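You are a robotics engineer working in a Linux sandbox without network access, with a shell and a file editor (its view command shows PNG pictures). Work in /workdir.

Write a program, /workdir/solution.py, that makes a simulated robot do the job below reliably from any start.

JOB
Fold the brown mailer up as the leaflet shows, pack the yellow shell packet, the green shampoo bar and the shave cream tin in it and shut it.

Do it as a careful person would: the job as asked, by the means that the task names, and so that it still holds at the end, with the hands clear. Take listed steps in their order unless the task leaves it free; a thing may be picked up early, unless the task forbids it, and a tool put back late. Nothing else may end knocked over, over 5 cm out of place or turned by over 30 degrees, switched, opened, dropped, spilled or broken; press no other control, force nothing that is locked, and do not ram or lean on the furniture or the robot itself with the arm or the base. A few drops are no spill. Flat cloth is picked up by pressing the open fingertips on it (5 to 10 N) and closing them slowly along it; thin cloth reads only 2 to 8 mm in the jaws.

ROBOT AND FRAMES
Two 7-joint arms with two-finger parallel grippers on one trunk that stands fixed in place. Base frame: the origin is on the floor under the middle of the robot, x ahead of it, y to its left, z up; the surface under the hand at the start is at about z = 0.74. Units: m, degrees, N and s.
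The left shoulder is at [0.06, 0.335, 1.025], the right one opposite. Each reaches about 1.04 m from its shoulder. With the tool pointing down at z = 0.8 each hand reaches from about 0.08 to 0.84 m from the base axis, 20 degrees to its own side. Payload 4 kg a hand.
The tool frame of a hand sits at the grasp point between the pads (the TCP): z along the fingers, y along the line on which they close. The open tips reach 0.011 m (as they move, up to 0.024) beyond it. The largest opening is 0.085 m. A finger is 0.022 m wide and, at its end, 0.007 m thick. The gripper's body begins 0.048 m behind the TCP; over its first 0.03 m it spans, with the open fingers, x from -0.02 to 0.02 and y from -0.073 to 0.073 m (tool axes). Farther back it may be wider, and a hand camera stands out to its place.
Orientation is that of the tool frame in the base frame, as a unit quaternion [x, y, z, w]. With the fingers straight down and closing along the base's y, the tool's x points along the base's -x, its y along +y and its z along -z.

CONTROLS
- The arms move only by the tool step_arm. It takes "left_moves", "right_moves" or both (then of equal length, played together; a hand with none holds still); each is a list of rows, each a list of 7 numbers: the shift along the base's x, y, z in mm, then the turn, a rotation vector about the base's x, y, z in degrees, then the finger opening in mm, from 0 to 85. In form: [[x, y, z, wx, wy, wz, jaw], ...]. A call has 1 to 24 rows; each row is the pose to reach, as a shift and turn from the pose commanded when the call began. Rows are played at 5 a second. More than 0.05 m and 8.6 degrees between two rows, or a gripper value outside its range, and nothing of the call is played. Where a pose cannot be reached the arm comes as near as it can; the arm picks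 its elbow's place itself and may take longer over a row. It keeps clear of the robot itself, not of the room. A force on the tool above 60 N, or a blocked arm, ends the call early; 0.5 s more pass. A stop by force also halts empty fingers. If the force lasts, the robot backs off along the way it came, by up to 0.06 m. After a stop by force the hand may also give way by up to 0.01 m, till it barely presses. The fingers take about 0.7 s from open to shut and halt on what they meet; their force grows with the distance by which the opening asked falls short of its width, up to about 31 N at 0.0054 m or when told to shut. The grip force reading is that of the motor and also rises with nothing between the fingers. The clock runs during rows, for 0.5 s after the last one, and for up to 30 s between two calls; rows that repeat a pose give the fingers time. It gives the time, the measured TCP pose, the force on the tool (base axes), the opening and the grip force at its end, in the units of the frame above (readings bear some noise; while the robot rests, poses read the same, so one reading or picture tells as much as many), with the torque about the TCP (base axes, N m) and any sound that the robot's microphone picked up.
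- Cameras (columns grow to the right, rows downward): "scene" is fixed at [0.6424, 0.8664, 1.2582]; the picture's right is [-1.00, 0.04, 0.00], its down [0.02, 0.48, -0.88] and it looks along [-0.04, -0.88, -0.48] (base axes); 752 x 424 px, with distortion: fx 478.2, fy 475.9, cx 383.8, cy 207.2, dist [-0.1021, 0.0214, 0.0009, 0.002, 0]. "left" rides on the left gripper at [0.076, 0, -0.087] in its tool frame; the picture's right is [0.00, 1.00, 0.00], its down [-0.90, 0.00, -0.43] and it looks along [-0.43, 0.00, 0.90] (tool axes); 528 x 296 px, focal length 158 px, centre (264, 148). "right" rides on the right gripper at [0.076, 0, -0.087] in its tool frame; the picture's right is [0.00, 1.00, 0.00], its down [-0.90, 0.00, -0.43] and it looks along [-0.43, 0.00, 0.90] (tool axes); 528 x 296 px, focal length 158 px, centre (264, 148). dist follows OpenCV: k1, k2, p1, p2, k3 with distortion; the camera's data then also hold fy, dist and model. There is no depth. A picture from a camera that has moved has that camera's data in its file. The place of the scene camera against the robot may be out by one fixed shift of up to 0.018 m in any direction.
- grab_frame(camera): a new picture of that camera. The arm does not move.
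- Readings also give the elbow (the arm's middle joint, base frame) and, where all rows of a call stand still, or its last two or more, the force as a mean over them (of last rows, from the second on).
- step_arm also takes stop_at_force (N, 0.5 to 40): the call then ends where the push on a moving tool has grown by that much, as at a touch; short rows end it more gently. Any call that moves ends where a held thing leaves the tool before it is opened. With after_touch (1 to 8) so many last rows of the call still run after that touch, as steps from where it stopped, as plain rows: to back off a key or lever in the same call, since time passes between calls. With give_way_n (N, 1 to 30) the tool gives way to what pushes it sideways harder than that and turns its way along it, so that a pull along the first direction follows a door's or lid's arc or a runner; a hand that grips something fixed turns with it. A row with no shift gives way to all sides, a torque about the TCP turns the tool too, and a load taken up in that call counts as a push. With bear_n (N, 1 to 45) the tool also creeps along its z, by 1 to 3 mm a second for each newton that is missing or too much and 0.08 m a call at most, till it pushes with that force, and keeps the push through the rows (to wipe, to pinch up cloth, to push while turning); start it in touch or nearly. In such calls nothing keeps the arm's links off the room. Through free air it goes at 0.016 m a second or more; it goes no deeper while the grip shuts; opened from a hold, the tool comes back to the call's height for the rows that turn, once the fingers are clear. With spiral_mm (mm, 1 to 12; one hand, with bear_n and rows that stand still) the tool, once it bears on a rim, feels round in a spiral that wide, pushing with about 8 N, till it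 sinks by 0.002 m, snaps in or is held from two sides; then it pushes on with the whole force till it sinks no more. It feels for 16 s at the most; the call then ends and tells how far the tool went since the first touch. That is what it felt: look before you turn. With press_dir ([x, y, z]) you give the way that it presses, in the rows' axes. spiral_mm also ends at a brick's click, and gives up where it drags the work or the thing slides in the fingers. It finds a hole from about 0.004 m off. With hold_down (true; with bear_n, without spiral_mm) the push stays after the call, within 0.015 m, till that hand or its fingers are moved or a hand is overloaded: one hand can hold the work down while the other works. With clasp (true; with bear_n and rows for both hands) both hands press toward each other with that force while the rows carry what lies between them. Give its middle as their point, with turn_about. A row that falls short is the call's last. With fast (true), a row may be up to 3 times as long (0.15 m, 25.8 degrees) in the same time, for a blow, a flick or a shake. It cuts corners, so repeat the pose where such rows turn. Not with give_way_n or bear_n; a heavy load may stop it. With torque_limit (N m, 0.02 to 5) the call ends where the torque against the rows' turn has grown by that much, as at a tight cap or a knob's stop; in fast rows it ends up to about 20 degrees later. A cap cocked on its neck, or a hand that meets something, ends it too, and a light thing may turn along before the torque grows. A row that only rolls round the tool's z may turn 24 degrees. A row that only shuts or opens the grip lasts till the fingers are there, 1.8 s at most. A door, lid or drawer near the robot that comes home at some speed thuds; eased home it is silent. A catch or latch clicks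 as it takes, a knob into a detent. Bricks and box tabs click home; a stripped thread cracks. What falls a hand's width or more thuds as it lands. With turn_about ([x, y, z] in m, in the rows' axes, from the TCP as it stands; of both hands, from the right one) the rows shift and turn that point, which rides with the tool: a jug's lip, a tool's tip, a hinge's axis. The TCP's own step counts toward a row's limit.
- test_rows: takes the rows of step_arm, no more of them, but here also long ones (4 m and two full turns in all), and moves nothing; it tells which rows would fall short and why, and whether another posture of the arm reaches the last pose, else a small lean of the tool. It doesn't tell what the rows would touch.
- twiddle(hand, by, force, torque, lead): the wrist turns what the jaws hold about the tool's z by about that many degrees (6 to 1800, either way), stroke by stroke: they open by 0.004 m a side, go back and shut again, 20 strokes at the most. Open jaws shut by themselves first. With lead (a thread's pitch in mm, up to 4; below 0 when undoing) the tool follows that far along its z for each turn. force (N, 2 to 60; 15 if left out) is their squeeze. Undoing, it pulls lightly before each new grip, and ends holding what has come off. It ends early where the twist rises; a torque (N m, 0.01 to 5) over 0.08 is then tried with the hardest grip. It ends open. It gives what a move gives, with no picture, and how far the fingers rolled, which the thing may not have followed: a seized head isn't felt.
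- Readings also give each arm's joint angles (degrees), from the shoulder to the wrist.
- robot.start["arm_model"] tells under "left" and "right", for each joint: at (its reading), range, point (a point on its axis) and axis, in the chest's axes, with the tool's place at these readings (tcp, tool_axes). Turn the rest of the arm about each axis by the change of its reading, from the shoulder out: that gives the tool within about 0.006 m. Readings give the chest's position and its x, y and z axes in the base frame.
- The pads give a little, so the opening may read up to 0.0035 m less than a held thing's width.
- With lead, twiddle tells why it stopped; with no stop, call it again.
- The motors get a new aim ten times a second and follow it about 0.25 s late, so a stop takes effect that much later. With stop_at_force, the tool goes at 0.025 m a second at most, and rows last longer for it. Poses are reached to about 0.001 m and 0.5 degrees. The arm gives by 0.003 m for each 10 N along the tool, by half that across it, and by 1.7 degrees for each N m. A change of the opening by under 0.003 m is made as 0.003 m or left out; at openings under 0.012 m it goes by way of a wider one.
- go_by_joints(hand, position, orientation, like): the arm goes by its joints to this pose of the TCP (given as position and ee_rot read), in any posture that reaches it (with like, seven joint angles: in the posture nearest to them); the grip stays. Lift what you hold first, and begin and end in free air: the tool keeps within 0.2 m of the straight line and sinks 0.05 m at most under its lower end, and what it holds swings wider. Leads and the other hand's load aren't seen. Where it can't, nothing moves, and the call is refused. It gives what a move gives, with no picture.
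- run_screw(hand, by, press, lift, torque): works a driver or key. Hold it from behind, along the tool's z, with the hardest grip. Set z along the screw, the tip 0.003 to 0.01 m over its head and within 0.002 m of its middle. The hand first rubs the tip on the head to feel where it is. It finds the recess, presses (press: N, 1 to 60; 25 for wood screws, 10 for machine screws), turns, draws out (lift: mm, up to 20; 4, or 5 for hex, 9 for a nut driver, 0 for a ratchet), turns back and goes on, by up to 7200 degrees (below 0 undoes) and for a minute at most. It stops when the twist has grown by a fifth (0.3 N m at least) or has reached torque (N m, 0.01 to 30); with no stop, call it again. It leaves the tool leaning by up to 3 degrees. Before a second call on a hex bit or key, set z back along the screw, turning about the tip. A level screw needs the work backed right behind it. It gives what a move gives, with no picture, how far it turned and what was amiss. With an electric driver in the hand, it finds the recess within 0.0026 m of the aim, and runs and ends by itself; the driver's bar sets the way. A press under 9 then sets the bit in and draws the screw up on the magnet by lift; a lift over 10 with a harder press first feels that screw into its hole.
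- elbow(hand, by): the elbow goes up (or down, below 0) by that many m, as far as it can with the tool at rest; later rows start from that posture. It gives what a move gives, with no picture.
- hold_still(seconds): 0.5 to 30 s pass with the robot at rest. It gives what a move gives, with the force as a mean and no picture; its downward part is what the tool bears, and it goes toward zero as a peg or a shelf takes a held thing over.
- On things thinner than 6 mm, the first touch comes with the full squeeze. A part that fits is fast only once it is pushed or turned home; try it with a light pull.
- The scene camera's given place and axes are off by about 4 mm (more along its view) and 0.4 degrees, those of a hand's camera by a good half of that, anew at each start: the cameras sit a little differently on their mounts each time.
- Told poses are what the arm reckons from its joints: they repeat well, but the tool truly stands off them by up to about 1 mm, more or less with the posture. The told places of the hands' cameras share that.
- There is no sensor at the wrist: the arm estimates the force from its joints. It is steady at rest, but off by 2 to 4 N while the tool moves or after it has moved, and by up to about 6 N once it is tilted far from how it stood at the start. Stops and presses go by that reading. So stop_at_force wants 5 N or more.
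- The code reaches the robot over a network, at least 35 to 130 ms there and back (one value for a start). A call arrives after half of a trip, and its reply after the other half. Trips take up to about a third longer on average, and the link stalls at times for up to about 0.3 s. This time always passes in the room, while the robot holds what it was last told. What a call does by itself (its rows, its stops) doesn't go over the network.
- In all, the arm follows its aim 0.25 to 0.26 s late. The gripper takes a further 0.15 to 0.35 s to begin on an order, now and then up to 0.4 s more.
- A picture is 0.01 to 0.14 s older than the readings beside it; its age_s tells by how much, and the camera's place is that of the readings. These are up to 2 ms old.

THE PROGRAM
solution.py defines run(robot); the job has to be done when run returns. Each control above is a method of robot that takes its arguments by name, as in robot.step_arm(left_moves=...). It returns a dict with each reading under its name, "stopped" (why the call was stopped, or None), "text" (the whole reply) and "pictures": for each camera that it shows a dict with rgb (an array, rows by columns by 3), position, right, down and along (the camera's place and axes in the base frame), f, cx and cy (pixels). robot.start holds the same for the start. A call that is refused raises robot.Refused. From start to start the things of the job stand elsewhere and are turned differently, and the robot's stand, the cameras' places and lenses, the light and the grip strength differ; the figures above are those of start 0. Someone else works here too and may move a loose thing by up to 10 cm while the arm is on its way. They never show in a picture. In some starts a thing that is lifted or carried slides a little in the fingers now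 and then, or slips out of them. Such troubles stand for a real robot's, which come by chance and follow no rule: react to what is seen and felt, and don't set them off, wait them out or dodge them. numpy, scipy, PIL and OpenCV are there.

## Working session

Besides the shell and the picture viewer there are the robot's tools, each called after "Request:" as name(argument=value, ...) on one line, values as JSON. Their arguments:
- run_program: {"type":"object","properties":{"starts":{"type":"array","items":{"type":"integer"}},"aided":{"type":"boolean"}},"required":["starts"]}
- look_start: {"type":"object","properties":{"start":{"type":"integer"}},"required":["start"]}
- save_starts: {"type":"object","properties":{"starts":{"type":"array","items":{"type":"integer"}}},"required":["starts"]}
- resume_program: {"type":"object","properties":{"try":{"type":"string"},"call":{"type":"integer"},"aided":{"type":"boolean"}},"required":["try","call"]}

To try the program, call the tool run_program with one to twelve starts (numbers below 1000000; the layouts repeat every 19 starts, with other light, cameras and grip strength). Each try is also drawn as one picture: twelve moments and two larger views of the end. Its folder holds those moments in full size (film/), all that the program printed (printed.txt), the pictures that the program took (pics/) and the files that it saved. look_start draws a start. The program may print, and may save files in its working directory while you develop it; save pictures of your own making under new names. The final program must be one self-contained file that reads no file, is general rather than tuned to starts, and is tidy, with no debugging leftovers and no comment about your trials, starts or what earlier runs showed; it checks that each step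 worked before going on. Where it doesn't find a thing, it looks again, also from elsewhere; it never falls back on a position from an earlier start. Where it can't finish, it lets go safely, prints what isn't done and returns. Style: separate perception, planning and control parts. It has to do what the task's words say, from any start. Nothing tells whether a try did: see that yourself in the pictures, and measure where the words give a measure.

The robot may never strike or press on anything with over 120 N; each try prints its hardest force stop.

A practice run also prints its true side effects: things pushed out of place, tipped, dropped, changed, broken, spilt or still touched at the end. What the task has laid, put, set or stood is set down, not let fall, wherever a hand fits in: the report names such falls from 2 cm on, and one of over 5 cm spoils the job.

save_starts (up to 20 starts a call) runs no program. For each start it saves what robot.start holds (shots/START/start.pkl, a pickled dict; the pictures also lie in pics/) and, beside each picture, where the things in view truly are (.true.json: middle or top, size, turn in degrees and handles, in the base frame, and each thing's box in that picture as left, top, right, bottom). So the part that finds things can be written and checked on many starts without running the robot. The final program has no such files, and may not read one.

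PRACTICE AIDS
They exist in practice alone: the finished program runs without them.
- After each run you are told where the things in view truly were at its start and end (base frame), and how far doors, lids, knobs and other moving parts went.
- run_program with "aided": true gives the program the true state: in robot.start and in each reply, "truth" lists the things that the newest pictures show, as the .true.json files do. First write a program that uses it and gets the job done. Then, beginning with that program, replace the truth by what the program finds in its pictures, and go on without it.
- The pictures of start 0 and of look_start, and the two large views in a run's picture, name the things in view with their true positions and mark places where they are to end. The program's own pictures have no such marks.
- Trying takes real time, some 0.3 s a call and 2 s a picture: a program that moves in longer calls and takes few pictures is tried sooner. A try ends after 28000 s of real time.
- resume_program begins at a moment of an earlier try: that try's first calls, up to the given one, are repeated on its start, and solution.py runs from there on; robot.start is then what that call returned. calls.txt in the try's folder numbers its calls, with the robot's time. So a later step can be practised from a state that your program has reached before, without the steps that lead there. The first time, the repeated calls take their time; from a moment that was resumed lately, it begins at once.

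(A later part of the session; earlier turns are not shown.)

```bash
cd /workdir; head -c 29500 src/50_job.py
```

```text
# ======================================================================================
# The job
# ======================================================================================

BASE = Body({}, None)


def ear(sx, sy):
    return f'{SIDE[sx]} {END[sy]} ear'


class Job:
    """The leaflet's steps. One hand holds the mailer down while the other folds.

    Each step does what is left of it, so that it can be begun anew after a mishap.
    """

    def __init__(self, robot):
        self.hands = Hands(robot)
        self.cameras = {hand: Camera(robot.start['pictures'][hand]) for hand in self.hands.arms}
        self.first_views = [self.view(hand, robot.start['pictures'][hand]) for hand in self.cameras]
        self.mailer = self.board = self.table_edge = None
        self.holds = {}
        self.unsure = set()
        self.packed = []

    def steps(self):
        return [('find the mailer and the goods', self.survey),
                ('slide the mailer to where both hands reach it', self.square_up),
                ('fold the front wall up', self.fold_front),
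                ('fold the back wall up', self.fold_back),
                ('crease both walls', self.crease_walls),
                *((f'fold the {SIDE[sx]} ears in', partial(self.fold_ears, sx)) for sx in (1, -1)),
                ('set the front and back wall upright', self.square_walls),
                *((f'roll the {SIDE[sx]} wall over', partial(self.close_side, sx)) for sx in (1, -1)),
                *((f'pack the {good.name}', partial(self.pack, good)) for good in GOODS),
                ('fold the tuck flap in', self.fold_tuck),
                *((f'fold the {SIDE[sx]} wing in', partial(self.fold_wing, sx)) for sx in (-1, 1)),
                ('shut the lid', self.shut)]

    # ---- Shared moves and looks ----

    def move(self, speed=40, turn=8, **paths):
        self.hands.move(self.mailer, paths, speed, turn)

    def travel(self, **paths):
        self.hands.travel(self.mailer, paths)

    def play(self, hand, strokes):
        for poses, speed, turn in strokes:
            self.hands.move(self.mailer, {hand: poses}, speed, turn)

    def view(self, hand, picture=None):
        return View(picture or self.hands.picture(hand), self.cameras[hand], self.hands.blockers(hand))

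    def views(self):
        return [self.view(hand) for hand in self.cameras]

    def angle(self, hinge):
        return self.mailer.state[hinge]

    def expect(self, angles):
        self.mailer = self.mailer.copy(angles)

    def look(self, *doubtful, leeway=20):
        """Finds the mailer again, and the angles of the hinges in doubt wherever they stand."""
        before, fit = self.mailer, track_mailer(self.mailer, self.views(), doubtful)
        if fit.agreement < 0.35 or fit.count < 15:
            raise Failure('the mailer cannot be made out')
        self.mailer = fit.body
        if np.linalg.norm(self.mailer.origin - before.origin) > leeway:
            raise Failure('the mailer has moved')

    def stand_by(self, sx, azimuth=90, jaw=14, distance=240):
        """Brings a hand upright beside the mailer, turning it the way round that its wrist allows."""
        hand = SIDE[sx]
        self.release(hand)
        middle = 90 + 30 * sx
        start = middle + wrap(azimuth_of(self.hands.pose(self.mailer, hand).axes[:, 0]) - middle)
        self.travel(**{hand: [beside(sx, start, jaw, distance)]})
        if self.hands.wrist_flipped(hand):
            start = 90
            self.travel(**{hand: [shifted(self.hands.pose(self.mailer, hand), 40 * sx, -10, 130)]})
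            self.hands.take_posture(self.mailer, hand, shifted(beside(sx, start, jaw, distance), 40 * sx, -10, 130))
        self.travel(**{hand: [beside(sx, angle, jaw, distance) for angle in ((start + azimuth) / 2, azimuth)]})

    def hold(self, hand, route, force=30):
        """Presses the mailer to the table under the end of a route, whose second pose is still above it."""
        self.travel(**{hand: route[:2]})
        self.look()
        self.holds[hand] = route
        if self.hands.move(self.mailer, {hand: route[1:]}, stop_at_force=15):
            raise Failure('something is in the way of the holding hand')
        self.hands.hold_down(self.mailer, hand, force)

    def release(self, hand):
        if hand in self.holds:
            self.travel(**{hand: self.holds.pop(hand)[::-1]})

    def hold_box(self, sx, route, force=30):
        """The hand of one side holds the box at the work place, and the other stands by."""
        self.centre(sx)
        if SIDE[sx] not in self.holds:
            self.stand_by(-sx)
            self.stand_by(sx, outward(sx))
            self.hold(SIDE[sx], route, force)

    def raise_flap(self, hand, hinge, angle, plan, overlaps):
        """Pries a flat flap up, with another overlap each time it slips off."""
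        self.unsure = {hinge}
        for overlap in overlaps:
            ready, strokes = plan(overlap)
            self.travel(**{hand: [shifted(ready, 0, 0, 50)]})
            self.look()
            self.travel(**{hand: [shifted(ready, 0, 0, 20), ready]})
            self.play(hand, strokes)
            self.expect({hinge: angle - 6})
            self.look(hinge)
            if self.angle(hinge) > angle - 20:
                return
            self.move(**{hand: [shifted(self.hands.pose(self.mailer, hand), 0, 0, 30)]})
        raise Failure(f'the {hinge} panel does not lift')

    def let_go(self):
        """Sets down what is carried, and draws both hands back and up."""
        carrying, self.hands.carrying = self.hands.carrying, False
        if carrying and self.hands.holds_something('right'):
            self.hands.touch_down(BASE, 'right', 150)
        self.holds = {}
        for sx, hand in SIDE.items():
            here = self.hands.pose(BASE, hand)
            loose = here._replace(jaw=min(self.hands.width(hand) + 10, 85))
            self.hands.move(BASE, {hand: [loose] * 3})
            if here.point[2] < 260:
                with suppress(OutOfReach):
                    self.hands.move(BASE, {hand: [shifted(loose, *(-70 * here.axes[:, 2]))]}, 20)
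                here = self.hands.pose(BASE, hand)
                toward_middle = np.clip(vec(480, -200 * sx, 0) - here.point, -40, 40) * (1, 0, 0)
                with suppress(OutOfReach):
                    self.hands.move(BASE, {hand: [shifted(here, *toward_middle + Z * max(130 - here.point[2], 30))]}, 20)

    def regroup(self):
        """After a mishap: clears the hands and takes a fresh look at the mailer from above."""
        self.let_go()
        if self.mailer:
            for sx in SIDE:
                self.stand_by(sx, jaw=85)
            self.travel(**{hand: [at(200 * sx, -70, 210, down(90 + 45 * sx), 85)] for sx, hand in SIDE.items()})
            self.look(*self.unsure, leeway=np.inf)

    # ---- Getting ready ----

    def survey(self):
        for hand, pose in lookout(0).items():
            self.hands.take_posture(BASE, hand, pose)
        for attempt in range(3):
            self.hands.travel(BASE, {hand: [pose] for hand, pose in lookout(attempt).items()})
            views = self.views()
            blank = find_blank(views)
            views += self.first_views
            if blank:
                blank = refine(blank, views, PLACE, self.cameras.values()).body
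                self.board, self.table_edge = find_board(views), find_table_edge(views)
                if self.board:
                    self.mailer = blank
                    return
        raise Failure('the mailer or the goods are not in sight')

    def off_place(self):
        """The work place, if the mailer is too far from it."""
        goal = work_place(self.mailer, self.board, self.table_edge)
        x, y, yaw = vec(*(self.angle(name) for name in PLACE)) - goal
        return goal if abs(x) > 13 or not -9 < y < 16 or abs(wrap(yaw)) > 4 else None

    def square_up(self):
        """Slides the blank into place; views of it from all round show how each camera sits on its hand."""
        self.slide_blank()
        views = []
        for azimuth, x in ((180, 150), (0, 240)):
            self.travel(left=[at(-190, 20, 130, down(90), 85), at(-x, 20, 110, down(azimuth), 85)],
                        right=[at(190, 0, 130, down(90), 85), at(x, 0, 110, down(180 - azimuth), 85)])
            self.look()
            views += self.views()
        self.mailer = refine(self.mailer, views, PLACE, self.cameras.values()).body

    def slide_blank(self):
        """Drags the blank to the work place under the fingertips of both hands."""
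        def over(z):
            return {hand: [Pose(BASE.to_own(self.mailer.to_base(spot + Z * z)), down(0), 0)]
                    for hand, spot in grips.items()}
        for _ in range(7):
            goal = self.off_place()
            if goal is None:
                return
            places, grips = slide_stretch(self.mailer, goal, self.board, self.table_edge)
            if not grips:
                break
            for hand in grips:
                self.release(hand)
            self.hands.travel(BASE, over(120))
            self.look()
            self.hands.travel(BASE, over(8))
            self.drag(grips, places)
            self.hands.travel(BASE, over(140))
            self.look(leeway=np.inf)
        raise Failure('the mailer does not slide into place')

    def centre(self, sx):
        """Drags the box to the work place, if need be: by its floor, or by its rim once goods are in it."""
        hand = SIDE[sx]
        for _ in range(3):
            goal = self.off_place()
            if goal is None:
                return
            place = self.mailer.copy(zip(PLACE, goal))
            self.stand_by(-sx, distance=240 + max(0, -sx * self.mailer.to_own(place.origin)[0]))
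            if hand not in self.holds:
                self.stand_by(sx, outward(sx))
                self.hold(hand, (rim_hold if self.packed else floor_hold)(sx), 10)
            self.drag([hand], [place])
            self.release(hand)
            self.look(leeway=np.inf)

    def drag(self, hands, places):
        """The fingertips press lightly on the mailer and take it along, a little farther for the arms' give."""
        self.hands.move(BASE, {hand: [self.hands.pose(BASE, hand)] * 5 for hand in hands}, bear_n=10)
        paths = {}
        for hand in hands:
            spot, here = self.hands.pose(self.mailer, hand).point, self.hands.pose(BASE, hand)
            points = [BASE.to_own(place.to_base(spot)) for place in places]
            points += [points[-1] + 5 * unit(points[-1] - here.point)] * 2
            paths[hand] = [here._replace(point=point) for point in points]
        self.hands.move(BASE, paths, 10, bear_n=10, press_dir=[0, 0, -1])
        self.mailer = places[-1]

    # ---- Front and back wall ----

    def fold_front(self):
        self.slide_blank()
        holder = at(5, 25, 12, down(90, 20, 90), 85)
        self.travel(left=[shifted(holder, -60, 20, 110)], right=[at(170, -130, 110, down(90), 30)])
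        self.hold('left', [shifted(holder, 0, 20, 100), shifted(holder, 0, 10, 40), holder])
        if self.angle('front') < 30:
            self.raise_flap('right', 'front', 60, raise_front, (7, 9, 5.5, 8))
        else:
            ready = push_front(self.angle('front') - 12)
            self.travel(right=[shifted(ready, 0, -25, 60), shifted(ready, 0, -25, 0)])
        self.move(right=[push_front(angle) for angle in (75, 90, 105, 120, 135)])
        self.move(right=[push_front(angle) for angle in (140, 145, 150, 154, 158)])
        self.hands.wait(4)
        self.travel(right=[push_front(angle) for angle in (140, 120, 100, 75)] + [at(60, -110, 100, before_front(20))])
        self.expect({'front': 86, ear(-1, -1): -20, ear(1, -1): -20})
        self.look('front')
        if self.angle('front') < 60:
            raise Failure('the front wall does not stay up')

    def fold_back(self):
        """Lifts the back wall by the tuck flap's edge, which leaves the lid's own creases unbent."""
        self.release('left')
        self.slide_blank()
        if self.angle('back') > 30:
            return
        on_floor = at(0, 0, 12, down(90, 20, 270), 85)
        self.travel(left=[at(-110, 230, 90, down(0), 16)], right=[at(60, -110, 110, on_floor.axes, 85)])
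        self.hold('right', [shifted(on_floor, 20, -40, 98), shifted(on_floor, 0, -32, 78), on_floor], 35)
        self.raise_flap('left', 'back', 50, raise_back, (4.5, 6, 3.5, 7))
        self.move(turn=5, left=[carry_back(angle) for angle in (65, 80, 88)])
        self.travel(left=[carry_back(angle) for angle in (75, 60, 42)])
        self.expect({'back': 40, 'lid': 2})
        self.look('back')
        if self.angle('back') < 30:
            raise Failure('the back wall does not stay up')

    def crease_walls(self):
        self.release('right')
        self.unsure = {'back', 'front'}
        on_flap = at(200, 0, 12, down(0, 20, 0), 85)
        self.hold('right', [shifted(on_flap, 20, -30, 110), shifted(on_flap, 0, -15, 60), on_flap])
        start = self.angle('back')
        if np.linalg.norm(self.hands.tip(self.mailer, 'left') - carry_back(start).point) > 50:
            self.travel(left=[shifted(carry_back(start), -30, 0, 0), shifted(carry_back(start - 6), -30, 0, 0),
                              carry_back(start - 6)])
        self.move(left=[carry_back(angle) for angle in (55, 70, 85, 100, 118) if angle > start]
                  + [push_end(1, 120, -55, 200), push_end(1, 120)])
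        self.crease(1)
        behind, before = push_end(1, 0).axes, push_end(-1, 0).axes
        self.move(left=[push_end(1, 60, -30), at(-30, 120, 55, behind), at(-200, 120, 60, behind),
                        at(-205, 0, 90, before), at(-60, -95, 95, before)]
                  + [push_end(-1, angle, radius=62) for angle in (66, 85, 100, 112)])
        self.crease(-1)
        self.travel(left=[at(-30, -85, 100, before), at(-190, -60, 100, before)])
        self.expect({'front': 98, 'back': 98, 'lid': -6, **{ear(sx, sy): -44 for sx in SIDE for sy in END}})
        self.stand_by(-1)
        self.look('front', 'back')
        if min(self.angle('front'), self.angle('back')) < 75:
            raise Failure('the front or back wall does not stay up')
        self.stand_by(-1, 180)
        self.hold('left', floor_hold(-1))
        self.expect({wall: min(self.angle(wall), 90) for wall in END.values()})
        self.stand_by(1)

    def crease(self, sy):
        """Presses a wall far over, so that it springs back no farther than upright."""
        self.move(left=[push_end(sy, angle) for angle in (120, 128, 135, 140, 146)])
        for _ in range(3):
            self.hands.bear(self.mailer, 'left', 28, 18, (0, -0.36 * sy, -0.93))
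        self.move(left=[push_end(sy, angle) for angle in (150, 135, 120, 100, 80)])

    # ---- Ears and side walls ----

    def fold_ears(self, sx):
        """The holding hand also keeps the walls from leaning in, where the ears would dig into the card."""
        hand, ears = SIDE[sx], {ear(sx, sy): sy for sy in (1, -1)}
        self.hold_box(-sx, floor_hold(-sx))
        self.unsure = set(ears)
        self.travel(**{hand: ear_lookout(sx)})
        self.look(*ears)
        for _ in range(3):
            for name, sy in ears.items():
                if self.angle(name) < 60:
                    way_in, stroke, way_out = fold_ear(sx, sy, self.angle(name))
                    self.travel(**{hand: way_in})
                    self.move(**{hand: stroke})
                    self.hands.wait(3)
                    self.move(**{hand: way_out})
                    self.expect({name: 86, END[sy]: 86})
            self.travel(**{hand: ear_lookout(sx)[-1:]})
            self.look(*ears)
            if min(map(self.angle, ears)) >= 60:
                return
        raise Failure(f'the {hand} ears do not stay in')

    def square_walls(self):
        """Walls that lean out would hold their ears too high for the side walls to roll over them."""
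        self.hold_box(1, floor_hold(1))
        self.unsure = set()
        approach = ear_lookout(-1)
        near = np.linalg.norm(self.hands.tip(self.mailer, 'left') - approach[-1].point) < 30
        self.travel(left=approach[2 * near:] + nudge_end(1) + nudge_end(-1) + approach[::-1])
        self.expect(dict.fromkeys(END.values(), 89))

    def close_side(self, sx):
        hand = SIDE[sx]
        wall, strip, inner = (f'{hand} {name}' for name in ('wall', 'strip', 'inner wall'))
        self.hold_box(-sx, floor_hold(-sx))
        self.unsure = {wall}
        clicks = self.hands.clicks
        if self.angle(inner) < 30:
            self.raise_side(sx)
            self.play(hand, roll_over(sx))
        else:
            way_in, stroke = retake_roll(sx, self.angle(wall))
            self.travel(**{hand: way_in})
            self.play(hand, [stroke])
        self.expect({wall: 48, strip: 43, inner: 62})
        self.play(hand, [roll_down(sx)] + lock_tabs(sx))
        self.travel(**{hand: over_strip(sx)})
        for force in (22, 32):
            self.hands.bear(self.mailer, hand, force, 14)
            if self.hands.clicks > clicks:
                self.expect({wall: 90, strip: 92, inner: 87, ear(sx, -1): 90, ear(sx, 1): 90, 'front': 88, 'back': 88})
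                break
        self.travel(**{hand: [at(93 * sx, -10, 90, astride(sx)), at(115 * sx, -25, 100, astride(sx, 15))]})
        self.stand_by(sx)
        self.look(wall)
        if self.angle(wall) < 85 or self.angle(strip) < 70:
            raise Failure(f'the tabs of the {hand} wall do not click in')

    def raise_side(self, sx):
        hand, wall = SIDE[sx], f'{SIDE[sx]} wall'
        if self.angle(wall) < 15:
            self.raise_flap(hand, wall, 55, partial(raise_side, sx), (6, 8, 4.5, 7))
        else:
            ready = push_side(sx, self.angle(wall) - 5, 130)
            self.travel(**{hand: [shifted(ready, 45 * sx, 0, 30), shifted(ready, 45 * sx, 0, 0), ready]})
        steps = ((55, 120), (65, 100), (75, 70), (85, 60), (92, 60))
        self.move(**{hand: [push_side(sx, *step) for step in steps]})
        self.hands.wait(2)

    # ---- Packing ----

    def pack(self, good):
        self.unsure = set()
        self.centre(1)
        self.stand_by(-1, jaw=85)
        self.stand_by(1, 180, 85)
        body = self.locate(good)
        if body:
            self.stow(good, self.pick(good, body))
        else:
            self.stand_by(1, 180, 85)
            self.travel(right=over_box(85))
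        piles = accumulate((other.height for other in self.packed), initial=TABLE + CARD)
        view = self.view('right')
        inside = any(find_good(good, [view], pile, self.mailer.origin, 75) for pile in list(piles)[::-1])
        self.travel(right=over_box(85)[::-1])
        if not inside:
            raise Failure(f'the {good.name} is not to be seen in the mailer')
        self.packed.append(good)

    def find_lying(self, good, near, radius):
        """A good outside the mailer, on the board or on the table."""
        views = [self.view('right')]
        body = find_good(good, views, TABLE + BOARD.thickness, near, radius)
        if body and (np.abs(self.board.to_own(body.origin)[:2]) > BOARD.outline.max(0)).any():
            body = find_good(good, views, TABLE, body.origin, 25)
        return body if body and self.mailer.to_own(body.origin)[0] > 125 else None

    def locate(self, good):
        """Looks for a good round the board, from two sides, and then on the way to the mailer."""
        board = self.mailer.to_own(self.board.origin)
        for (x, y, _), azimuth in ((board, 180), (board, 110), ((board + vec(180, -30, 0)) / 2, 180)):
            self.travel(right=[at(x + 30, y, 170, down(azimuth), 85)])
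            body = self.find_lying(good, self.mailer.to_base((x, y, 0)), 230)
            if body:
                return body
        return None

    def pick(self, good, body):
        """Comes down over a good, following it if it is moved meanwhile, and grips it gently."""
        def over(z, jaw):
            return grasp(good, body, self.mailer, z, jaw)
        for height in (100, 40, 42, 40):
            self.travel(right=[over(height, 85)])
            before, body = body, self.find_lying(good, body.origin, 130)
            if body is None:
                raise Failure(f'the {good.name} has gone from its place')
            if height < 50 and np.linalg.norm(body.origin - before.origin) < 10:
                break
        wide, tight = good.width + 14, good.width - 3
        self.travel(right=[over(28, wide)])
        self.hands.move(self.mailer, {'right': [over(0, wide)]}, 4, stop_at_force=8)
        height = self.hands.tip(self.mailer, 'right')[2] - over(0, wide).point[2]
        if height > 8:
            raise Failure(f'a finger has no room beside the {good.name}')
        height = height + 1 if height > 2 else 0
        self.move(right=[over(height, good.width + 6)] + [over(height, tight)] * 4)
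        self.hands.carrying = True
        self.move(15, right=[over(35, tight)])
        return body

    def slide_in_fingers(self, good, body):
        """How far the good now sits toward the camera from the middle of the pads."""
        if not self.hands.holds_something('right'):
            raise Failure(f'the {good.name} is not in the fingers')
        ahead = self.hands.aim['right'].axes[:, 0]
        x, y, z = BASE.to_base(self.hands.tip(BASE, 'right'))
        held = good_body(good, z - GRIP_HEIGHT, x=x, y=y, yaw=azimuth_of(ahead), level=body.state['level'])
        seen = fit_good(good, held, [self.view('right')], 3, (12, 7, 4, 2))
        return (seen.origin - held.origin) @ ahead if seen else 0.0

    def stow(self, good, body):
        """Sets the good down in the middle of the mailer, on those that are in it."""
        tight, wide = good.width - 3, good.width + 10
        pile = CARD + sum(other.height for other in self.packed)
        outside = carry_low(self.hands.pose(self.mailer, 'right'))
        self.move(30, right=outside)
        self.look(leeway=np.inf)
        self.move(30, right=over_box(tight))
        for _ in range(3):
            self.look(leeway=np.inf)
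            route = lower_in(pile, self.slide_in_fingers(good, body), tight)
            self.travel(right=route[:1])
            if not self.hands.move(self.mailer, {'right': route[1:-1]}, 5, stop_at_force=8):
                self.hands.move(self.mailer, {'right': route[-1:]}, 3, stop_at_force=6)
            if self.hands.tip(self.mailer, 'right')[2] < RIM - good.height:
                break
            self.travel(right=[route[0], over_box(tight)[-1]])
        else:
            self.move(30, right=over_box(tight)[::-1] + outside[::-1])
            raise Failure(f'the {good.name} does not go into the mailer')
        self.hands.carrying = False
        here = self.hands.pose(self.mailer, 'right')
        loose = here._replace(jaw=wide)
        way_out = [here._replace(jaw=good.width + 4), loose, loose, shifted(loose, 0, -2, 20), over_box(wide)[-1]]
        self.hands.travel(self.mailer, {'right': way_out + over_box(85)[-1:] * 2}, 25)

    # ---- The lid ----

    def fold_tuck(self):
        self.unsure = {'lid', 'tuck'}
        self.hold_box(1, rim_hold(1), 25)
        self.travel(left=[at(-220, 30, 200, down(180, 50, 180), 40), grip_tuck(self.angle('lid'), 0, 170, 40)])
        self.look('lid')
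        lid = self.angle('lid')
        self.travel(left=[grip_tuck(lid, 0, 100, 40)])
        self.move(left=[grip_tuck(lid, 0, 56, jaw) for jaw in (40, 20, 0, 0, 0, 0)])
        self.move(turn=6, left=[grip_tuck(lid, angle, 56, 0) for angle in range(0, 121, 15)])
        self.hands.wait(2)
        self.move(left=[grip_tuck(lid, angle, 56, 0) for angle in (120, 103, 87, 70)]
                  + [grip_tuck(lid, 70, reach, 35) for reach in (56, 56, 56, 56, 100, 170)])
        self.expect({'tuck': 67})
        self.look('tuck')

    def fold_wing(self, sx):
        hand = SIDE[sx]
        self.unsure = {'lid', f'{hand} wing'}
        self.hold_box(-sx, rim_hold(-sx), 25)
        self.travel(**{hand: [shifted(fold_wing(sx, self.angle('lid'))[0], 60 * sx, 0, 15)]})
        self.look('lid', 'tuck')
        ready, strokes, way_out = fold_wing(sx, self.angle('lid'))
        self.travel(**{hand: [ready]})
        self.play(hand, strokes)
        self.hands.wait(4)
        self.play(hand, [way_out])
        self.expect({f'{hand} wing': 97})
        self.look(f'{hand} wing')

    def shut(self):
        self.unsure = {'lid', 'tuck'}
        self.hold_box(-1, rim_hold(-1), 25)
        ready = shut_lid(self.angle('lid'), self.angle('tuck'))[0]
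        self.travel(right=[at(200, 40, 230, down(0, 30, 0), 62), shifted(ready, 100, 0, 15)])
        self.look('lid', 'tuck')
        ready, strokes = shut_lid(self.angle('lid'), self.angle('tuck'))
        self.travel(right=[shifted(ready, 0, 0, 15), ready])
        self.play('right', strokes)
        self.hands.bear(self.mailer, 'right', 15, 12)
        self.move(8, right=[shifted(self.hands.pose(self.mailer, 'right'), 0, 0, 40)])
        self.travel(right=[at(120, -80, 150, down(0), 85)])
        self.release('left')
        self.expect({'lid': 90, 'tuck': 88})
        self.look('lid')
        if self.angle('lid') < 84:
            raise Failure('the lid does not stay shut')


def attempt(job, name, step, refusal):
    """Does a step; after a mishap, looks afresh and takes it up again. Tells whether it got done."""
    for repeat in range(4):
        try:
            if repeat:
                job.regroup()
            step()
            return True
        except (Failure, refusal) as error:
            print(f'Trying to {name}: {error}.')
    return False


def run(robot):
    job = Job(robot)
    todo = job.steps()
    while todo and attempt(job, *todo[0], robot.Refused):
        todo.pop(0)
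    if not todo:
        print('The mailer is folded, packed and shut.')
        return
    print('Not done: ' + '; '.join(name for name, _ in todo) + '.')
    try:
        job.let_go()
    except (Failure, robot.Refused) as error:
        print(f'The hands could not be drawn clear: {error}.')
```

```bash
cd /workdir; tail -c +29501 src/50_job.py; cat dev/wrap.py; cat dev/build.py
```

```text
# ---------------- DEV WRAPPER (practice only) ----------------
import pickle as _pk, base64 as _b64, traceback as _tb, time as _time, zlib as _zl
np.set_printoptions(precision=1, suppress=True, linewidth=250)
_SH={'back wall':'back','front wall':'front','left outer wall':'left wall','right outer wall':'right wall','left wall top':'left strip','right wall top':'right strip','left lid wing':'left wing','right lid wing':'right wing','tuck flap':'tuck'}
_AB={'front':'F','back':'B','lid':'LID','tuck':'T'}
for _s in ('left','right'):
    for _k,_v in (('wall','O'),('strip','T'),('inner wall','I'),('wing','W'),('front ear','FE'),('back ear','BE')): _AB[f'{_s} {_k}']=_s[0].upper()+_v
_CEN={'front':((0,-94.5),None),'back':((0,94.5),None),'lid':((0,187.3),'back'),'left wall':((-133.8,0),None),'right wall':((133.8,0),None),'left strip':((-172.7,0),'left wall'),'right strip':((172.7,0),'right wall')}
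class _D:
    step=0; n=0; ang={}; things={}; job=None; looks=0; fresh={}; shown={}; MOCK=False; K=0; RESUME=None; STOP=99
def _truth(r):
    t=r.get('truth')
    if not t: return
    if isinstance(t,dict): t=t['things']
    _D.things.update({x['name']:x for x in t}); _D.last={x['name']:x for x in t}
    for x in t:
        if 'now' in x: k=x['name'][13:]; _D.ang[_SH.get(k,k)]=x['now']
def _tpose():
    m=_D.things.get('brown mailer')
    if not m: return None
    A=[[0,0]]; B=[m['centre'][:2]]
    for k,x in _D.last.items():
        c=_SH.get(k[13:],k[13:])
        if c in _CEN and all(abs(_D.ang.get(p,0))<1.5 for p in (c,_CEN[c][1])): A.append(_CEN[c][0]); B.append(x['centre'][:2])
    A=np.array(A,float); B=np.array(B)*1000
    if len(A)<3: return vec(B[0,0],B[0,1],m['yaw'])
    a=(A-A.mean(0))@[1,1j]; b=(B-B.mean(0))@[1,1j]; y=np.angle((b*a.conj()).sum()); o=B.mean(0)@[1,1j]-(A.mean(0)@[1,1j])*np.exp(1j*y)
    return vec(o.real,o.imag,np.degrees(y))
def _p(*a):
    t=re.sub(' +',' ',' '.join(map(str,a))).replace('[ ','[').replace(' ]',']')
    if _D.MOCK: print(t)
    else:
        with open('log.txt','a') as f: f.write(t+'\n')
def _err(b):
    t=_tpose()
    if t is None or b is None: return ''
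    return np.r_[b.to_own(vec(t[0],t[1],740))[:2],wrap(t[2]-b.state['yaw'])]
class _Robot:
    def __init__(s,r): s.r=r; s.start=r.start; s.Refused=r.Refused; _truth(r.start)
    def __getattr__(s,name):
        def f(**k):
            r=getattr(s.r,name)(**k); _D.n+=1; _truth(r)
            if name=='elbow': _p(f'#{_D.n} elbow',k['hand'])
            odd=[l for l in r.get('text','').split('\n') if l and not l.startswith(('time_s','left_','right_','chest','left joints','right joints')) and 'changed by as much' not in l and 'hardest press' not in l and not l.startswith('stops so far')]
            if odd and 'would meet' in odd[0]: _p('   joints',r['left_joint angles'],r['right_joint angles'])
            if odd and name not in('grab_frame','elbow'): _p(f'#{_D.n} !',' | '.join(odd)[:(60 if 'left the tool' in odd[0] else 220)])
            return r
        return f
def _jn(s,h):
    q=s.joints(h); o=''.join(f' j{i+1}={q[i]:.0f}' for i,lo,hi in ((1,-115,115),(3,15,136),(4,-160,160),(5,15,108),(6,-158,158)) if not lo<q[i]<hi)
    e=s.reading.get('right_elbow',[0,0])[1]
    return o+(f' ey{e*1000:.0f}' if h=='right' and e<-.38 else '')
_move=Hands.move
def _lmove(s,frame,paths,*a,**k):
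    try: return _move(s,frame,paths,*a,**k)
    finally:
        if not _D.MOCK or _D.MOCK>1:
            fr=_D.job.mailer or frame
            ch=' '.join(f'{_AB[n]}{v:.0f}' for n,v in _D.ang.items() if abs(v-_D.shown.get(n,0))>=1.5); _D.shown.update({n:v for n,v in _D.ang.items() if abs(v-_D.shown.get(n,0))>=1.5})
            _p(f'#{_D.n} {s.reading["time_s"]:.0f}s',*[f'{h[0]}:{s.tip(fr,h).round().astype(int)} F{(fr.axes.T@s.force(h)).round().astype(int)} w{s.width(h):.0f}' +_jn(s,h) for h in paths],_err(_D.job.mailer),ch)
Hands.move=_lmove
_vinit=View.__init__
def _lview(s,picture,camera,blockers=()):
    _vinit(s,picture,camera,blockers); s.raw=(picture,list(blockers))
View.__init__=_lview
def _dump(kind,views,**k):
    _D.looks+=1
    if _D.MOCK: return
    V=[({**v.raw[0],'rgb':cv2.imencode('.png',v.raw[0]['rgb'])[1]},v.raw[1],v.camera.gain,dict(v.camera.state)) for v in views]
    _pk.dump(dict(kind=kind,views=V,truth=_tpose(),ang=dict(_D.ang),things=dict(_D.things),call=_D.n,**k),open(f'look{_D.looks:03d}_{kind}.pkl','wb'))
_track=track_mailer
def track_mailer(mailer,views,expected,*a,**k):
    t0=_time.time(); f=_track(mailer,views,expected,*a,**k); _dump('track',views,state=dict(mailer.state),expected=tuple(expected),result=dict(f.body.state))
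    _p(f' L{_D.looks} ag{f.agreement:.2f} n{f.count} sp{vec(*(f.spread[k] for k in PLACE))} err',_err(f.body),*[f'{_AB[n]}{f.body.state[n]:.0f}/{_D.ang.get(n,"?")}' for n in _AB if n in expected or abs(f.body.state[n]-_D.ang.get(n,f.body.state[n]))>8])
    return f
_fg=find_good
def find_good(good,views,*a,**k):
    b=_fg(good,views,*a,**k); _dump('good',views,good=good.name,args=(a,k)); t=_D.things.get(good.name)
    _p(f' L{_D.looks}',good.colour,b and b.origin,b and t and np.r_[np.array(t['centre'])*1000-b.origin-Z*(b.slabs['good'].thickness-good.height/2),wrap(t['yaw']-b.state['yaw'],180)],t and t['tilt'])
    return b
_sf=Job.slide_in_fingers
def _lsf(s,good,body):
    v=_sf(s,good,body); t=_D.things.get(good.name)
    _p(f' slide {v:.1f}',t and (np.array(t['centre'])*1000-BASE.to_base(s.hands.tip(BASE,'right')))@s.hands.aim['right'].axes,t and t['tilt']); return v
Job.slide_in_fingers=_lsf
_fb=find_blank
def find_blank(views):
    b=_fb(views); _dump('blank',views); _p(f' L{_D.looks} blank',b and vec(*(b.state[k] for k in PLACE)),'err',_err(b)); return b
def _save(job,i):
    h=job.hands
    S=dict(step=i,call=_D.n,cams={k:(c.gain,c.state) for k,c in job.cameras.items()},aim={k:tuple(v) for k,v in h.aim.items()},ang=_D.ang,
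           model=_D.model,bodies={k:getattr(job,k) and getattr(job,k).state for k in ('mailer','board')},edge=job.table_edge,packed=[g.name for g in job.packed],holds={h:[tuple(p) for p in r] for h,r in job.holds.items()})
    if not _D.MOCK: _pk.dump(S,open(f'state{i:02d}.pkl','wb'))
_run=run
def run(robot):
    robot=_Robot(robot); S=_D.RESUME and _pk.loads(_zl.decompress(_b64.b64decode(_D.RESUME)))
    if S:
        robot.start=dict(robot.start,arm_model=S['model']); _D.n=S['call']; _D.ang.update({**S['ang'],**_D.ang})
        robot.start['pictures']={h:robot.r.grab_frame(camera=h)['pictures'][h] for h in ('left','right')}; _D.n+=2
    _D.model=robot.start['arm_model']; steps=Job.steps
    if S: S['step']+=_D.K
    seen=set()
    def logged(job):
        _D.job=job
        if S:
            for k,(g,st) in S['cams'].items(): job.cameras[k].gain=g; job.cameras[k].state.update(st)
            job.hands.aim={k:Tool(*v) for k,v in S['aim'].items()}; job.table_edge=S['edge']; job.packed=[g for g in GOODS if g.name in S['packed']]
            job.holds={h:[Pose(*p) for p in r] for h,r in S['holds'].items()}
            job.mailer=Body(mailer_panels(),'card',**S['bodies']['mailer']); job.board=Body({'board':BOARD},'board',**S['bodies']['board'])
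        def one(i,name,f):
            def g():
                _p(f'== {i} {name} (call {_D.n}, {_time.time()-T0:.0f}s real)')
                _D.step=i
                if i not in seen: _save(job,i); seen.add(i)
                try: f()
                except (Failure,robot.Refused) as e: _p('FAIL',e); raise
                except Exception: _p(_tb.format_exc()); raise Failure('of a bug')
            return name,g
        return [one(i,n,f) for i,(n,f) in enumerate(steps(job)) if (S['step'] if S else 0)<=i<_D.STOP]
    Job.steps=logged; T0=_time.time()
    try: _run(robot)
    finally: Job.steps=steps
    _p('END',f'{_time.time()-T0:.0f}s real',_tpose(),*[f'{_AB[n]}{v:.0f}' for n,v in _D.ang.items()])
"""build.py final | build.py [stop=N] [resume=RUN:STEP] [extra=file]"""
import sys,glob,base64,zlib,pickle
A=dict(a.split('=') if '=' in a else (a,1) for a in sys.argv[1:])
s=''.join(open(f).read() for f in sorted(glob.glob('/workdir/src/*.py')))
if 'final' not in A:
    s+=open('/workdir/dev/wrap.py').read()
    if 'stop' in A: s+=f"_D.STOP={A['stop']}\n"
    if 'resume' in A:
        r,st=A['resume'].split(':'); d=glob.glob(f'/workdir/runs/{r}*')[0]; b=open(f'{d}/state{int(st):02d}.pkl','rb').read()
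        s+=f"_D.RESUME={base64.b64encode(zlib.compress(b))!r}\n"; print('resume',d.split('/')[-1],'call',pickle.loads(b)['call'])
    if 'k' in A: s+=f"_D.K={A['k']}\n"
    if 'extra' in A: s+=open(A['extra']).read()
open('/workdir/solution.py','w').write(s)
```

```bash
cd /workdir; cat dev/looks.py; cat dev/sweep.py; cat dev/sw.sh; grep -n "white\|FAIL\|== 1[0-9]" runs/045_start12/log.txt | head -60; grep -n "white\|FAIL\|== 1[0-9]" runs/045_start0/log.txt | head -60
```

```text
import pickle,glob,sys,numpy as np
exec(''.join(open(f).read() for f in sorted(glob.glob('/workdir/src/*.py'))))
np.set_printoptions(precision=1,suppress=True,linewidth=220)
def loadlook(run,n):
    f=run if n is None else glob.glob(f'/workdir/runs/{run}/look{n:03d}_*.pkl')[0]
    d=pickle.load(open(f,'rb')); V=[]
    for pic,bl,gain,st in d['views']:
        pic=dict(pic,rgb=cv2.imdecode(pic['rgb'],1)); c=Camera.__new__(Camera); c.gain=gain; c.state=st
        v=View(pic,c,bl); v.rgb=pic['rgb']; V.append(v)
    return d,V
def draw(v,b,k=1.5,maps=False):
    im=cv2.resize(v.rgb if not maps else (np.dstack([v.shade[b.colour].clip(0,1)]*2+[~v.known])*255).astype(np.uint8),None,fx=k,fy=k,interpolation=cv2.INTER_CUBIC)
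    if not maps: im[cv2.resize(v.known.astype(np.uint8),None,fx=k,fy=k)==0]//=np.array([1,1,1],np.uint8)
    o=Outline(b,v,2); P=v.project(o.placed(b)); e=o.misfit(b)
    for p,f,ee in zip(P,o.found,e): cv2.circle(im,tuple(np.round((p+.5)*k-.5).astype(int)),1,(0,255,0) if f and abs(ee)<1.3 else (255,0,0),-1)
    return im
def save(rows): cv2.imwrite('/workdir/tmp/a.png',np.vstack([np.hstack(r) for r in rows])[...,::-1])
if __name__=='__main__':
    rows=[]
    for a in sys.argv[1:]:
        if a[0]=='-': continue
        run,n=a.split(':'); d,V=loadlook(run,int(n)); b=Body(mailer_panels(),'card',**d['result'])
        rows.append([draw(v,b,1.3) for v in V])
        if '-m' in sys.argv: rows.append([draw(v,b,1.3,True) for v in V])
    save(rows)
"""sweep.py x,y,yaw ... [-s first:last] : dry run with the box pinned at a place; worst margins per step"""
import sys,importlib.util,io,contextlib,numpy as np
sys.path.insert(0,'/workdir/dev'); ARG=sys.argv[1:]; sys.argv=sys.argv[:1]
import mock as M, shape as S
from mock2 import segs,sd,RAD
first,last=map(int,ARG[ARG.index('-s')+1].split(':')) if '-s' in ARG else (2,16)
def one(place):
    sp=importlib.util.spec_from_file_location('sol','/workdir/solution.py'); m=importlib.util.module_from_spec(sp); sp.loader.exec_module(m)
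    m._D.MOCK=1; r=M.Mock(12); r.things=[]; r.start['truth']=[]
    board=m.Body({'board':m.BOARD},'x',x=560,y=-230,yaw=84)
    m.find_good=lambda g,*a,**k:m.good_body(g,748,x=560,y=-230,yaw=84); m.fit_good=lambda *a,**k:None; m.Hands.holds_something=lambda *a:True
    m.track_mailer=lambda b,v,e,*a,**k:m.Fit(b,1,99,{}); m.Job.view=lambda *a:None; m.Hands.wait=lambda s,t:None; m.Job.off_place=lambda s:None
    td=m.Hands.touch_down
    def touch(s,frame,hand,depth): td(s,frame,hand,min(depth,8)); return True
    m.Hands.touch_down=touch; mv=m.Hands.move
    def mv2(s,f,p,*a,**k):
        if k.get('stop_at_force') in (8,15): k.pop('stop_at_force')
        if k.get('stop_at_force')==6 and s.carrying: return True
        return mv(s,f,p,*a,**k)
    m.Hands.move=mv2; job=m.Job(r); m._D.job=job; job.board=board; job.table_edge=300
    job.mailer=m.Body(m.mailer_panels(),'card',x=place[0],y=place[1],yaw=place[2]); W={}; st=[0]; step=r.step_arm; EL={}
    def note(k,v,sg):
        w=W.setdefault(st[0],{})
        if k not in w or sg*v>sg*w[k][0]: w[k]=(v,r.n)
    def step_arm(**k):
        trail={h:[(r.cmd[h][0]+x[:3],m.turned(x[3:6])@r.cmd[h][1]) for x in np.array(k[h+'_moves'])] for h in r.A if h+'_moves' in k}
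        q={h:r.q[h].copy() for h in r.A}; o=step(**k); o['text']+='\nheard: click'
        n=len(next(iter(trail.values())))
        for i in sorted({*range(0,n,2),n-1}):
            for h in trail:
                q[h],e,a=r.A[h].ik(q[h],*trail[h][i]); P=r.A[h].fk(q[h])[2]; c=h[0]; note(c+'short',e,1)
                note(c+'4',q[h][3],1); note(c+'7',abs(q[h][6]),1); note(c+'6',abs(q[h][5]),1); note(c+'5',abs(q[h][4]),1); note(c+'flip',q[h][5],-1)
                note(c+'mast',min(np.hypot(p[0]+30,p[1]) for p in np.linspace(P[3],P[5],4)),-1)
                if h=='right': note('ey',P[3][1],-1)
            L,R=(segs(r.A[h],q[h]) for h in ('left','right')); note('arms',min(sd(L[a],R[b])-RAD[a]-RAD[b] for a in L for b in R),-1)
        return o
    r.step_arm=step_arm; f=io.StringIO(); steps=job.steps()
    if first>4: job.expect({'front':88,'back':88,'lid':-6,**{m.ear(a,b):-44 if first==5 else 86 for a in(1,-1) for b in(1,-1)}})
    if first>9: job.expect({f'{s} {p}':90 for s in('left','right') for p in('wall','strip','inner wall')})
    if first>13: job.expect({'tuck':67})
    with contextlib.redirect_stdout(f):
        for h,p in m.lookout(0).items(): job.hands.take_posture(m.BASE,h,p)
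        job.travel(left=[m.at(-240,20,110,m.down(0),85)],right=[m.at(240,0,110,m.down(90),85),m.at(240,0,110,m.down(180),85)])
        for i in range(first,last+1):
            st[0]=i; n0=f.getvalue().count('MOCK elbow')
            try: steps[i][1]()
            except m.Failure as e: W.setdefault(i,{})['FAIL']=(0,r.n)
            EL[i]=f.getvalue().count('MOCK elbow')-n0
    lim={'4':(135,1),'7':(158,1),'6':(110,1),'5':(160,1),'short':(2,1),'mast':(135,-1),'flip':(-12,-1)}; o=[]
    for i,w in W.items():
        t=[]
        for k,(v,n) in w.items():
            l,sg={'ey':(-385,-1),'arms':(25,-1),'FAIL':(-1,1)}.get(k) or lim[k[1:]]
            if sg*v>sg*l and i: t.append(f'{k}={v:.0f}'+(f'@{n}' if '-n' in ARG else ''))
        if t: o.append(f'[{i}] '+' '.join(t))
    print(place,'e',sum(EL.values()),*o,flush=True)
for a in ARG:
    if ',' in a: one(tuple(map(int,a.split(','))))
cd /workdir; export OMP_NUM_THREADS=1 OPENBLAS_NUM_THREADS=1; python3 dev/build.py
o="$1"; shift; printf '%s\n' "$@" | xargs -P2 -I{} python3 dev/sweep.py {} $o | sort -t, -k2,2n -k1,1
264:== 10 pack the yellow shell packet (call 306, 1057s real)
298:== 11 pack the green shampoo bar (call 343, 1128s real)
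314:FAIL what was carried has left the fingers
327:== 11 pack the green shampoo bar (call 370, 1163s real)
353:== 12 pack the shave cream tin (call 397, 1209s real)
359: L53 white [670.1 -266.9 763.5] [-0.1 -1.1 0. 84.] 0
361: L54 white [671.6 -267.4 763.5] [-1.6 -0.6 0. 84.] 0
363: L55 white None None 0
364:FAIL the shave cream tin has gone from its place
377:== 12 pack the shave cream tin (call 420, 1236s real)
383: L57 white [670.2 -266.8 763.5] [-0.2 -1.2 0. 84.] 0
385: L58 white [671. -267.2 763.5] [-1. -0.8 0. 84.] 0
387: L59 white None None 0
388:FAIL the shave cream tin has gone from its place
401:== 12 pack the shave cream tin (call 443, 1263s real)
407: L61 white [670. -267. 763.5] [-0. -1. 0. 84.] 0
409: L62 white [671. -267.5 763.5] [-1. -0.5 0. 84.] 0
411: L63 white None None 0
412:FAIL the shave cream tin has gone from its place
425:== 12 pack the shave cream tin (call 466, 1290s real)
431: L65 white [669.9 -266.7 763.5] [0.1 -1.3 0. 84.] 0
433: L66 white [671.5 -267.6 763.5] [-1.5 -0.4 0. 84.] 0
435: L67 white None None 0
436:FAIL the shave cream tin has gone from its place
252:== 10 pack the yellow shell packet (call 288, 983s real)
284:== 11 pack the green shampoo bar (call 323, 1059s real)
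310:== 12 pack the shave cream tin (call 350, 1110s real)
316: L47 white [645.3 -262.8 763.5] [-0.3 2.8 0. -35.] 0
318: L48 white [647. -262. 763.5] [-2. 2. 0. -35.] 0
320: L49 white [647.6 -262.3 763.5] [-2.6 2.3 0. -35.] 0
334: L52 white None None 0
335: L53 white None None 0
336: L54 white None None 0
338:FAIL the shave cream tin is not to be seen in the mailer
351:== 12 pack the shave cream tin (call 390, 1177s real)
357: L56 white None None 0
359: L57 white None None 0
361: L58 white None None 0
365: L59 white None None 0
366: L60 white None None 0
367: L61 white None None 0
369:FAIL the shave cream tin is not to be seen in the mailer
382:== 12 pack the shave cream tin (call 418, 1219s real)
388: L63 white None None 0
390: L64 white None None 0
392: L65 white None None 0
396: L66 white None None 0
397: L67 white None None 0
398: L68 white None None 0
400:FAIL the shave cream tin is not to be seen in the mailer
413:== 12 pack the shave cream tin (call 446, 1260s real)
419: L70 white None None 0
421: L71 white None None 0
423: L72 white None None 0
427: L73 white None None 0
428: L74 white None None 0
429: L75 white None None 0
431:FAIL the shave cream tin is not to be seen in the mailer
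```

```bash
cd /workdir; cat dev/mock2.py; cat dev/path.py; ls dev
```

```text
"""kinematic dry run of the built program: mock2.py START... [-v]"""
import re,sys,importlib.util,json,numpy as np,io,contextlib
sys.path.insert(0,'/workdir/dev')
import mock as M, shape as S, t_blank as TB
RAD={'up':46,'fore':46,'wrist':44,'grip':42,'cam':35}
def segs(A,q):
    tcp,R,P,_=A.fk(q); z=R[:,2]; x=R[:,0]
    return {'up':(P[1],P[3]),'fore':(P[3],P[5]),'wrist':(P[5],tcp-z*140),'grip':(tcp-z*140,tcp-z*60),'cam':(tcp-z*150+x*50,tcp-z*95+x*75)}
def sd(a,b):
    t=np.linspace(0,1,15)[:,None]; p=a[0]+t*(a[1]-a[0]); q=b[0]+t*(b[1]-b[0]); return np.linalg.norm(p[:,None]-q[None],axis=2).min()
WR=[]
LW=lambda A:np.linalg.norm(A.t-A.P[5])
def one(start,verbose):
    sp=importlib.util.spec_from_file_location('sol','/workdir/solution.py'); m=importlib.util.module_from_spec(sp); sp.loader.exec_module(m)
    m._D.MOCK=2 if verbose else 1; r=M.Mock(start); d,T=TB.load(start); tp=TB.truthpose(T); r.things=[]; r.start['truth']=[]
    b=T.get('brown goods board') or T['green shampoo bar']
    def body(t,slabs,z): return m.Body(slabs,'x',x=t['centre'][0]*1000,y=t['centre'][1]*1000,yaw=t['yaw'],z=z)
    board=body(b,{'board':m.BOARD},740); goods={g.name:body(T.get(g.name,b),{'good':m.Slab(g.outline,g.height)},748) for g in m.GOODS}
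    obst=[(S.Poly(k[:6],v.corners()[0]),np.eye(3),np.zeros(3)) for k,v in {'board':board,**goods}.items()]
    V=[TB.View(d['pictures'][c],TB.Camera(d['pictures'][c])) for c in ('left','right')]; edge=TB.find_table_edge(V)
    st={'blank':m.Body(m.mailer_panels(),'card',x=tp[0],y=tp[1],yaw=tp[2])}
    m.find_blank=lambda v:st.pop('blank',None); m.find_board=lambda v:board; m.find_table_edge=lambda v:edge
    m.find_good=lambda g,*a,**k:goods[g.name]; m.fit_good=lambda *a,**k:None; m.Hands.holds_something=lambda *a:True; m.refine=lambda b,*a,**k:m.Fit(b,1,99,{}); m.track_mailer=lambda b,v,e,*a,**k:m.Fit(b.copy({k:np.float64(x) for k,x in b.state.items()}),1,99,dict.fromkeys(b.state,0))
    m.Job.view=lambda *a:None
    m.Hands.wait=lambda s,t:None
    ff=m.Job.fold_front
    def ff2(j): m._D.flat=j.mailer.origin[:2].round(); ff(j)
    m.Job.fold_front=ff2
    td=m.Hands.touch_down
    def touch(s,frame,hand,depth): td(s,frame,hand,min(depth,8)); return True
    m.Hands.touch_down=touch
    mv=m.Hands.move
    def mv2(s,f,p,*a,**k):
        if k.get('stop_at_force') in (8,15): k.pop('stop_at_force')
        if k.get('stop_at_force')==6 and s.carrying: return True
        return mv(s,f,p,*a,**k)
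    m.Hands.move=mv2
    JM={}; step=r.step_arm; worst={}; lastq={h:np.zeros(7) for h in r.A}
    def step_arm(**k):
        trail={h:[(r.cmd[h][0]+x[:3],m.turned(x[3:6])@r.cmd[h][1],x[6]) for x in np.array(k[h+'_moves'])] for h in r.A if h+'_moves' in k}
        q0={h:r.q[h].copy() for h in r.A}; o=step(**k); o['text']+='\nheard: click' if any(x[-1][6]==0 for n,x in k.items() if 'moves' in n) else ''
        for h in r.A:
            if '-q' in sys.argv and h+'_moves' in k and abs(r.q[h]-lastq[h]).max()>45:
                lastq[h]=r.q[h].copy(); p=m._D.job.hands.pose(m._D.job.mailer or m.BASE,h); print(' q',r.n,h[0],','.join(f'{x:.0f}' for x in r.q[h]))
            P=r.A[h].fk(r.q[h])[2]
            if h=='right': worst['elbow_y']=min(worst.get('elbow_y',0),round(P[3][1]))
            if h=='right' and P[3][1]<-400: print('   MOCK ey',r.n,round(P[3][1]))
        if trail and m._D.job.mailer:
            for h,rows in trail.items():
                for p_,R_,_ in rows: WR.append((m._D.step,h,r.n,*m._D.job.mailer.to_own(p_-R_[:,2]*LW(r.A[h]))))
        if trail:
            n=len(next(iter(trail.values()))); best=(999,)
            for i in sorted({*range(0,n,3),n-1}):
                for h in trail: q0[h]=r.A[h].ik(q0[h],*trail[h][i][:2])[0]; JM.setdefault((m._D.step,h[0]),[]).append([r.n,*q0[h]])
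                L,R=(segs(r.A[h],q0[h]) for h in ('left','right'))
                best=min(best,*((round(sd(L[a],R[b])-RAD[a]-RAD[b]),a,b,i) for a in L for b in R))
            if best[0]<17: print('   MOCK arms',r.n,*best)
        if not m._D.job.packed and m._D.job.mailer and abs(m._D.job.mailer.state['left wall'])<1:
            for dd,a,b_ in S.near(r.bodies('right'),obst,6): print('   MOCK goods',r.n,dd,a,b_); break
        if '-c' in sys.argv and m._D.job.mailer:
            b=m._D.job.mailer; B=[(P,b.axes@R,b.origin+b.axes@p) for P,R,p in S.box_bodies({m._AB[n]:b.state[n] for n in m._AB})]; hit={}
            for h,rows in trail.items():
                for i,x in enumerate(rows):
                    for dd,a,b_ in S.near(S.hand_bodies(*x),B,3):
                        if dd<hit.get(h[0]+a+'/'+b_,(9,))[0]: hit[h[0]+a+'/'+b_]=(dd,i)
            if hit: print('   HIT',r.n,*[f'{k}={v[0]}@{v[1]}' for k,v in sorted(hit.items(),key=lambda x:x[1])[:4]])
        return o
    r.step_arm=step_arm
    f=io.StringIO()
    with contextlib.redirect_stdout(f): m.run(r)
    out=[l for l in f.getvalue().split('\n') if l and 'heard' not in l and (verbose or not (l.startswith(('#','END','The m')) or 'MOCK elbow' in l))]
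    if not verbose: out=[l.split('(')[0][:5] if l.startswith('==') else re.sub(r' q=.*' if '-j' not in sys.argv else '@@','',re.sub(' +',' ',l.replace('   MOCK',''))) for l,n in zip(out,out[1:]+['==']) if not(l.startswith('==') and n.startswith('=='))]
    if '-m' in sys.argv:
        for k,Q in JM.items():
            Q=np.array(Q); o=[]
            for j,lo,hi in ((2,-110,110),(3,-140,140),(4,20,128),(5,-150,150),(6,25,102),(7,-148,148)):
                if Q[:,j].max()>hi: o.append(f'j{j}={Q[:,j].max():.0f}@{Q[Q[:,j].argmax(),0]:.0f}')
                if Q[:,j].min()<lo: o.append(f'j{j}={Q[:,j].min():.0f}@{Q[Q[:,j].argmin(),0]:.0f}')
            if o: out.append(f'{k[0]}{k[1]} '+' '.join(o))
    print(f'START {start}',getattr(m._D,'flat',''),f't={r.t:.0f} calls={r.n}',worst,'elbows',f.getvalue().count('MOCK elbow'),('\n' if verbose else ' |').join(out))
for a in sys.argv[1:]:
    if a[0]!='-': one(int(a),'-v' in sys.argv)

"""offline evaluation of a hand path: joints at several box places, clearance to the box"""
import sys,glob,pickle,numpy as np
sys.path.insert(0,'/workdir/dev'); import shape as S
exec(''.join(open(f).read() for f in sorted(glob.glob('/workdir/src/*.py'))))
np.set_printoptions(precision=0,suppress=True,linewidth=220)
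_d=pickle.load(open('/workdir/shots/12/start.pkl','rb')); ARMS={h:Arm(_d['arm_model'][h],np.array(_d['chest position']),sx) for sx,h in SIDE.items()}
PLACES=[(473,160,-94),(498,160,-86),(462,230,-90),(428,300,-94),(450,300,-86)]
def tools(poses,frame,n=1):
    T=[Hands.tool(frame,p) for p in poses]; o=T[:1]
    for a,b in zip(T,T[1:]): o+=blend(a,b,between(a,b,40/n,8/n))
    return o
def joints(hand,poses,place,raise_at=()):
    fr=Body({},None,x=place[0],y=place[1],yaw=place[2]); A=ARMS[hand]; sx=A.side
    q=np.array(ARM_POSTURE,float); t0=Hands.tool(fr,beside(sx,90))
    for t in blend(Tool(*A.forward(q)[:2],0),t0,30): q=A.follow(q,t.position,t.axes)
    q=A.raised(q); Q=[]; last=t0
    for i,p in enumerate(poses):
        t=Hands.tool(fr,p)
        if i in raise_at: q=A.raised(q)
        for u in blend(last,t,between(last,t,40,8)):
            q=A.follow(q,u.position,u.axes); f=A.forward(q); Q.append([*q,f[2][3][1],np.linalg.norm(f[0]-u.position),i])
        last=t
    return np.array(Q)
def summary(hand,poses,raise_at=(),places=PLACES,skip=0):
    Q=np.vstack([joints(hand,poses,p,raise_at) for p in places]); Q=Q[Q[:,9]>=skip]; g=lambda j,f:f'{Q[f(Q[:,j]),j]:.0f}@{Q[f(Q[:,j]),9]:.0f}'
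    return f'j4 {g(3,np.argmin)}..{g(3,np.argmax)} j5 {Q[:,4].min():.0f}..{Q[:,4].max():.0f} j6 {g(5,np.argmin)}..{g(5,np.argmax)} j7 {g(6,np.argmin)}..{g(6,np.argmax)} ey {g(7,np.argmin)} short {Q[:,8].max():.0f}'
FR=Body({},None,z=0)
def clear(items,thr=12,touch=()):
    """items: (pose, angles) pairs"""
    hit={}
    for i,(p,ang) in enumerate(items):
        H=S.hand_bodies(*Hands.tool(FR,p)); lo=S.low([b for b in H if b[0].name[:3] not in('pad','bac') or b[0].name=='backbox'])
        if lo[0]<thr+3 and lo[0]-3<hit.get('table',(99,))[0]: hit['table']=(lo[0]-3,lo[1],i)
        for d,a,b in S.near(H,S.box_bodies(ang),thr):
            if b in touch and a[:4] in('pad+','pad-','back') and a!='backbox': continue
            if d<hit.get(b,(99,))[0]: hit[b]=(d,a,i)
    return ' '.join(f'{b}/{v[1]}={v[0]:.0f}@{v[2]}' for b,v in sorted(hit.items(),key=lambda x:x[1]))
angs.py
base.py
build.py
colstat.py
geo.py
hist.py
kin.py
last.sh
lib.py
looks.py
mk.sh
mock.py
mock2.py
mockall.sh
mont.py
path.py
reach.py
selfc.py
shape.py
show.sh
st1.py
st2.py
sw.sh
sweep.py
t_blank.py
t_goods.py
t_lay.py
t_maps.py
topview.py
wrap.py
```

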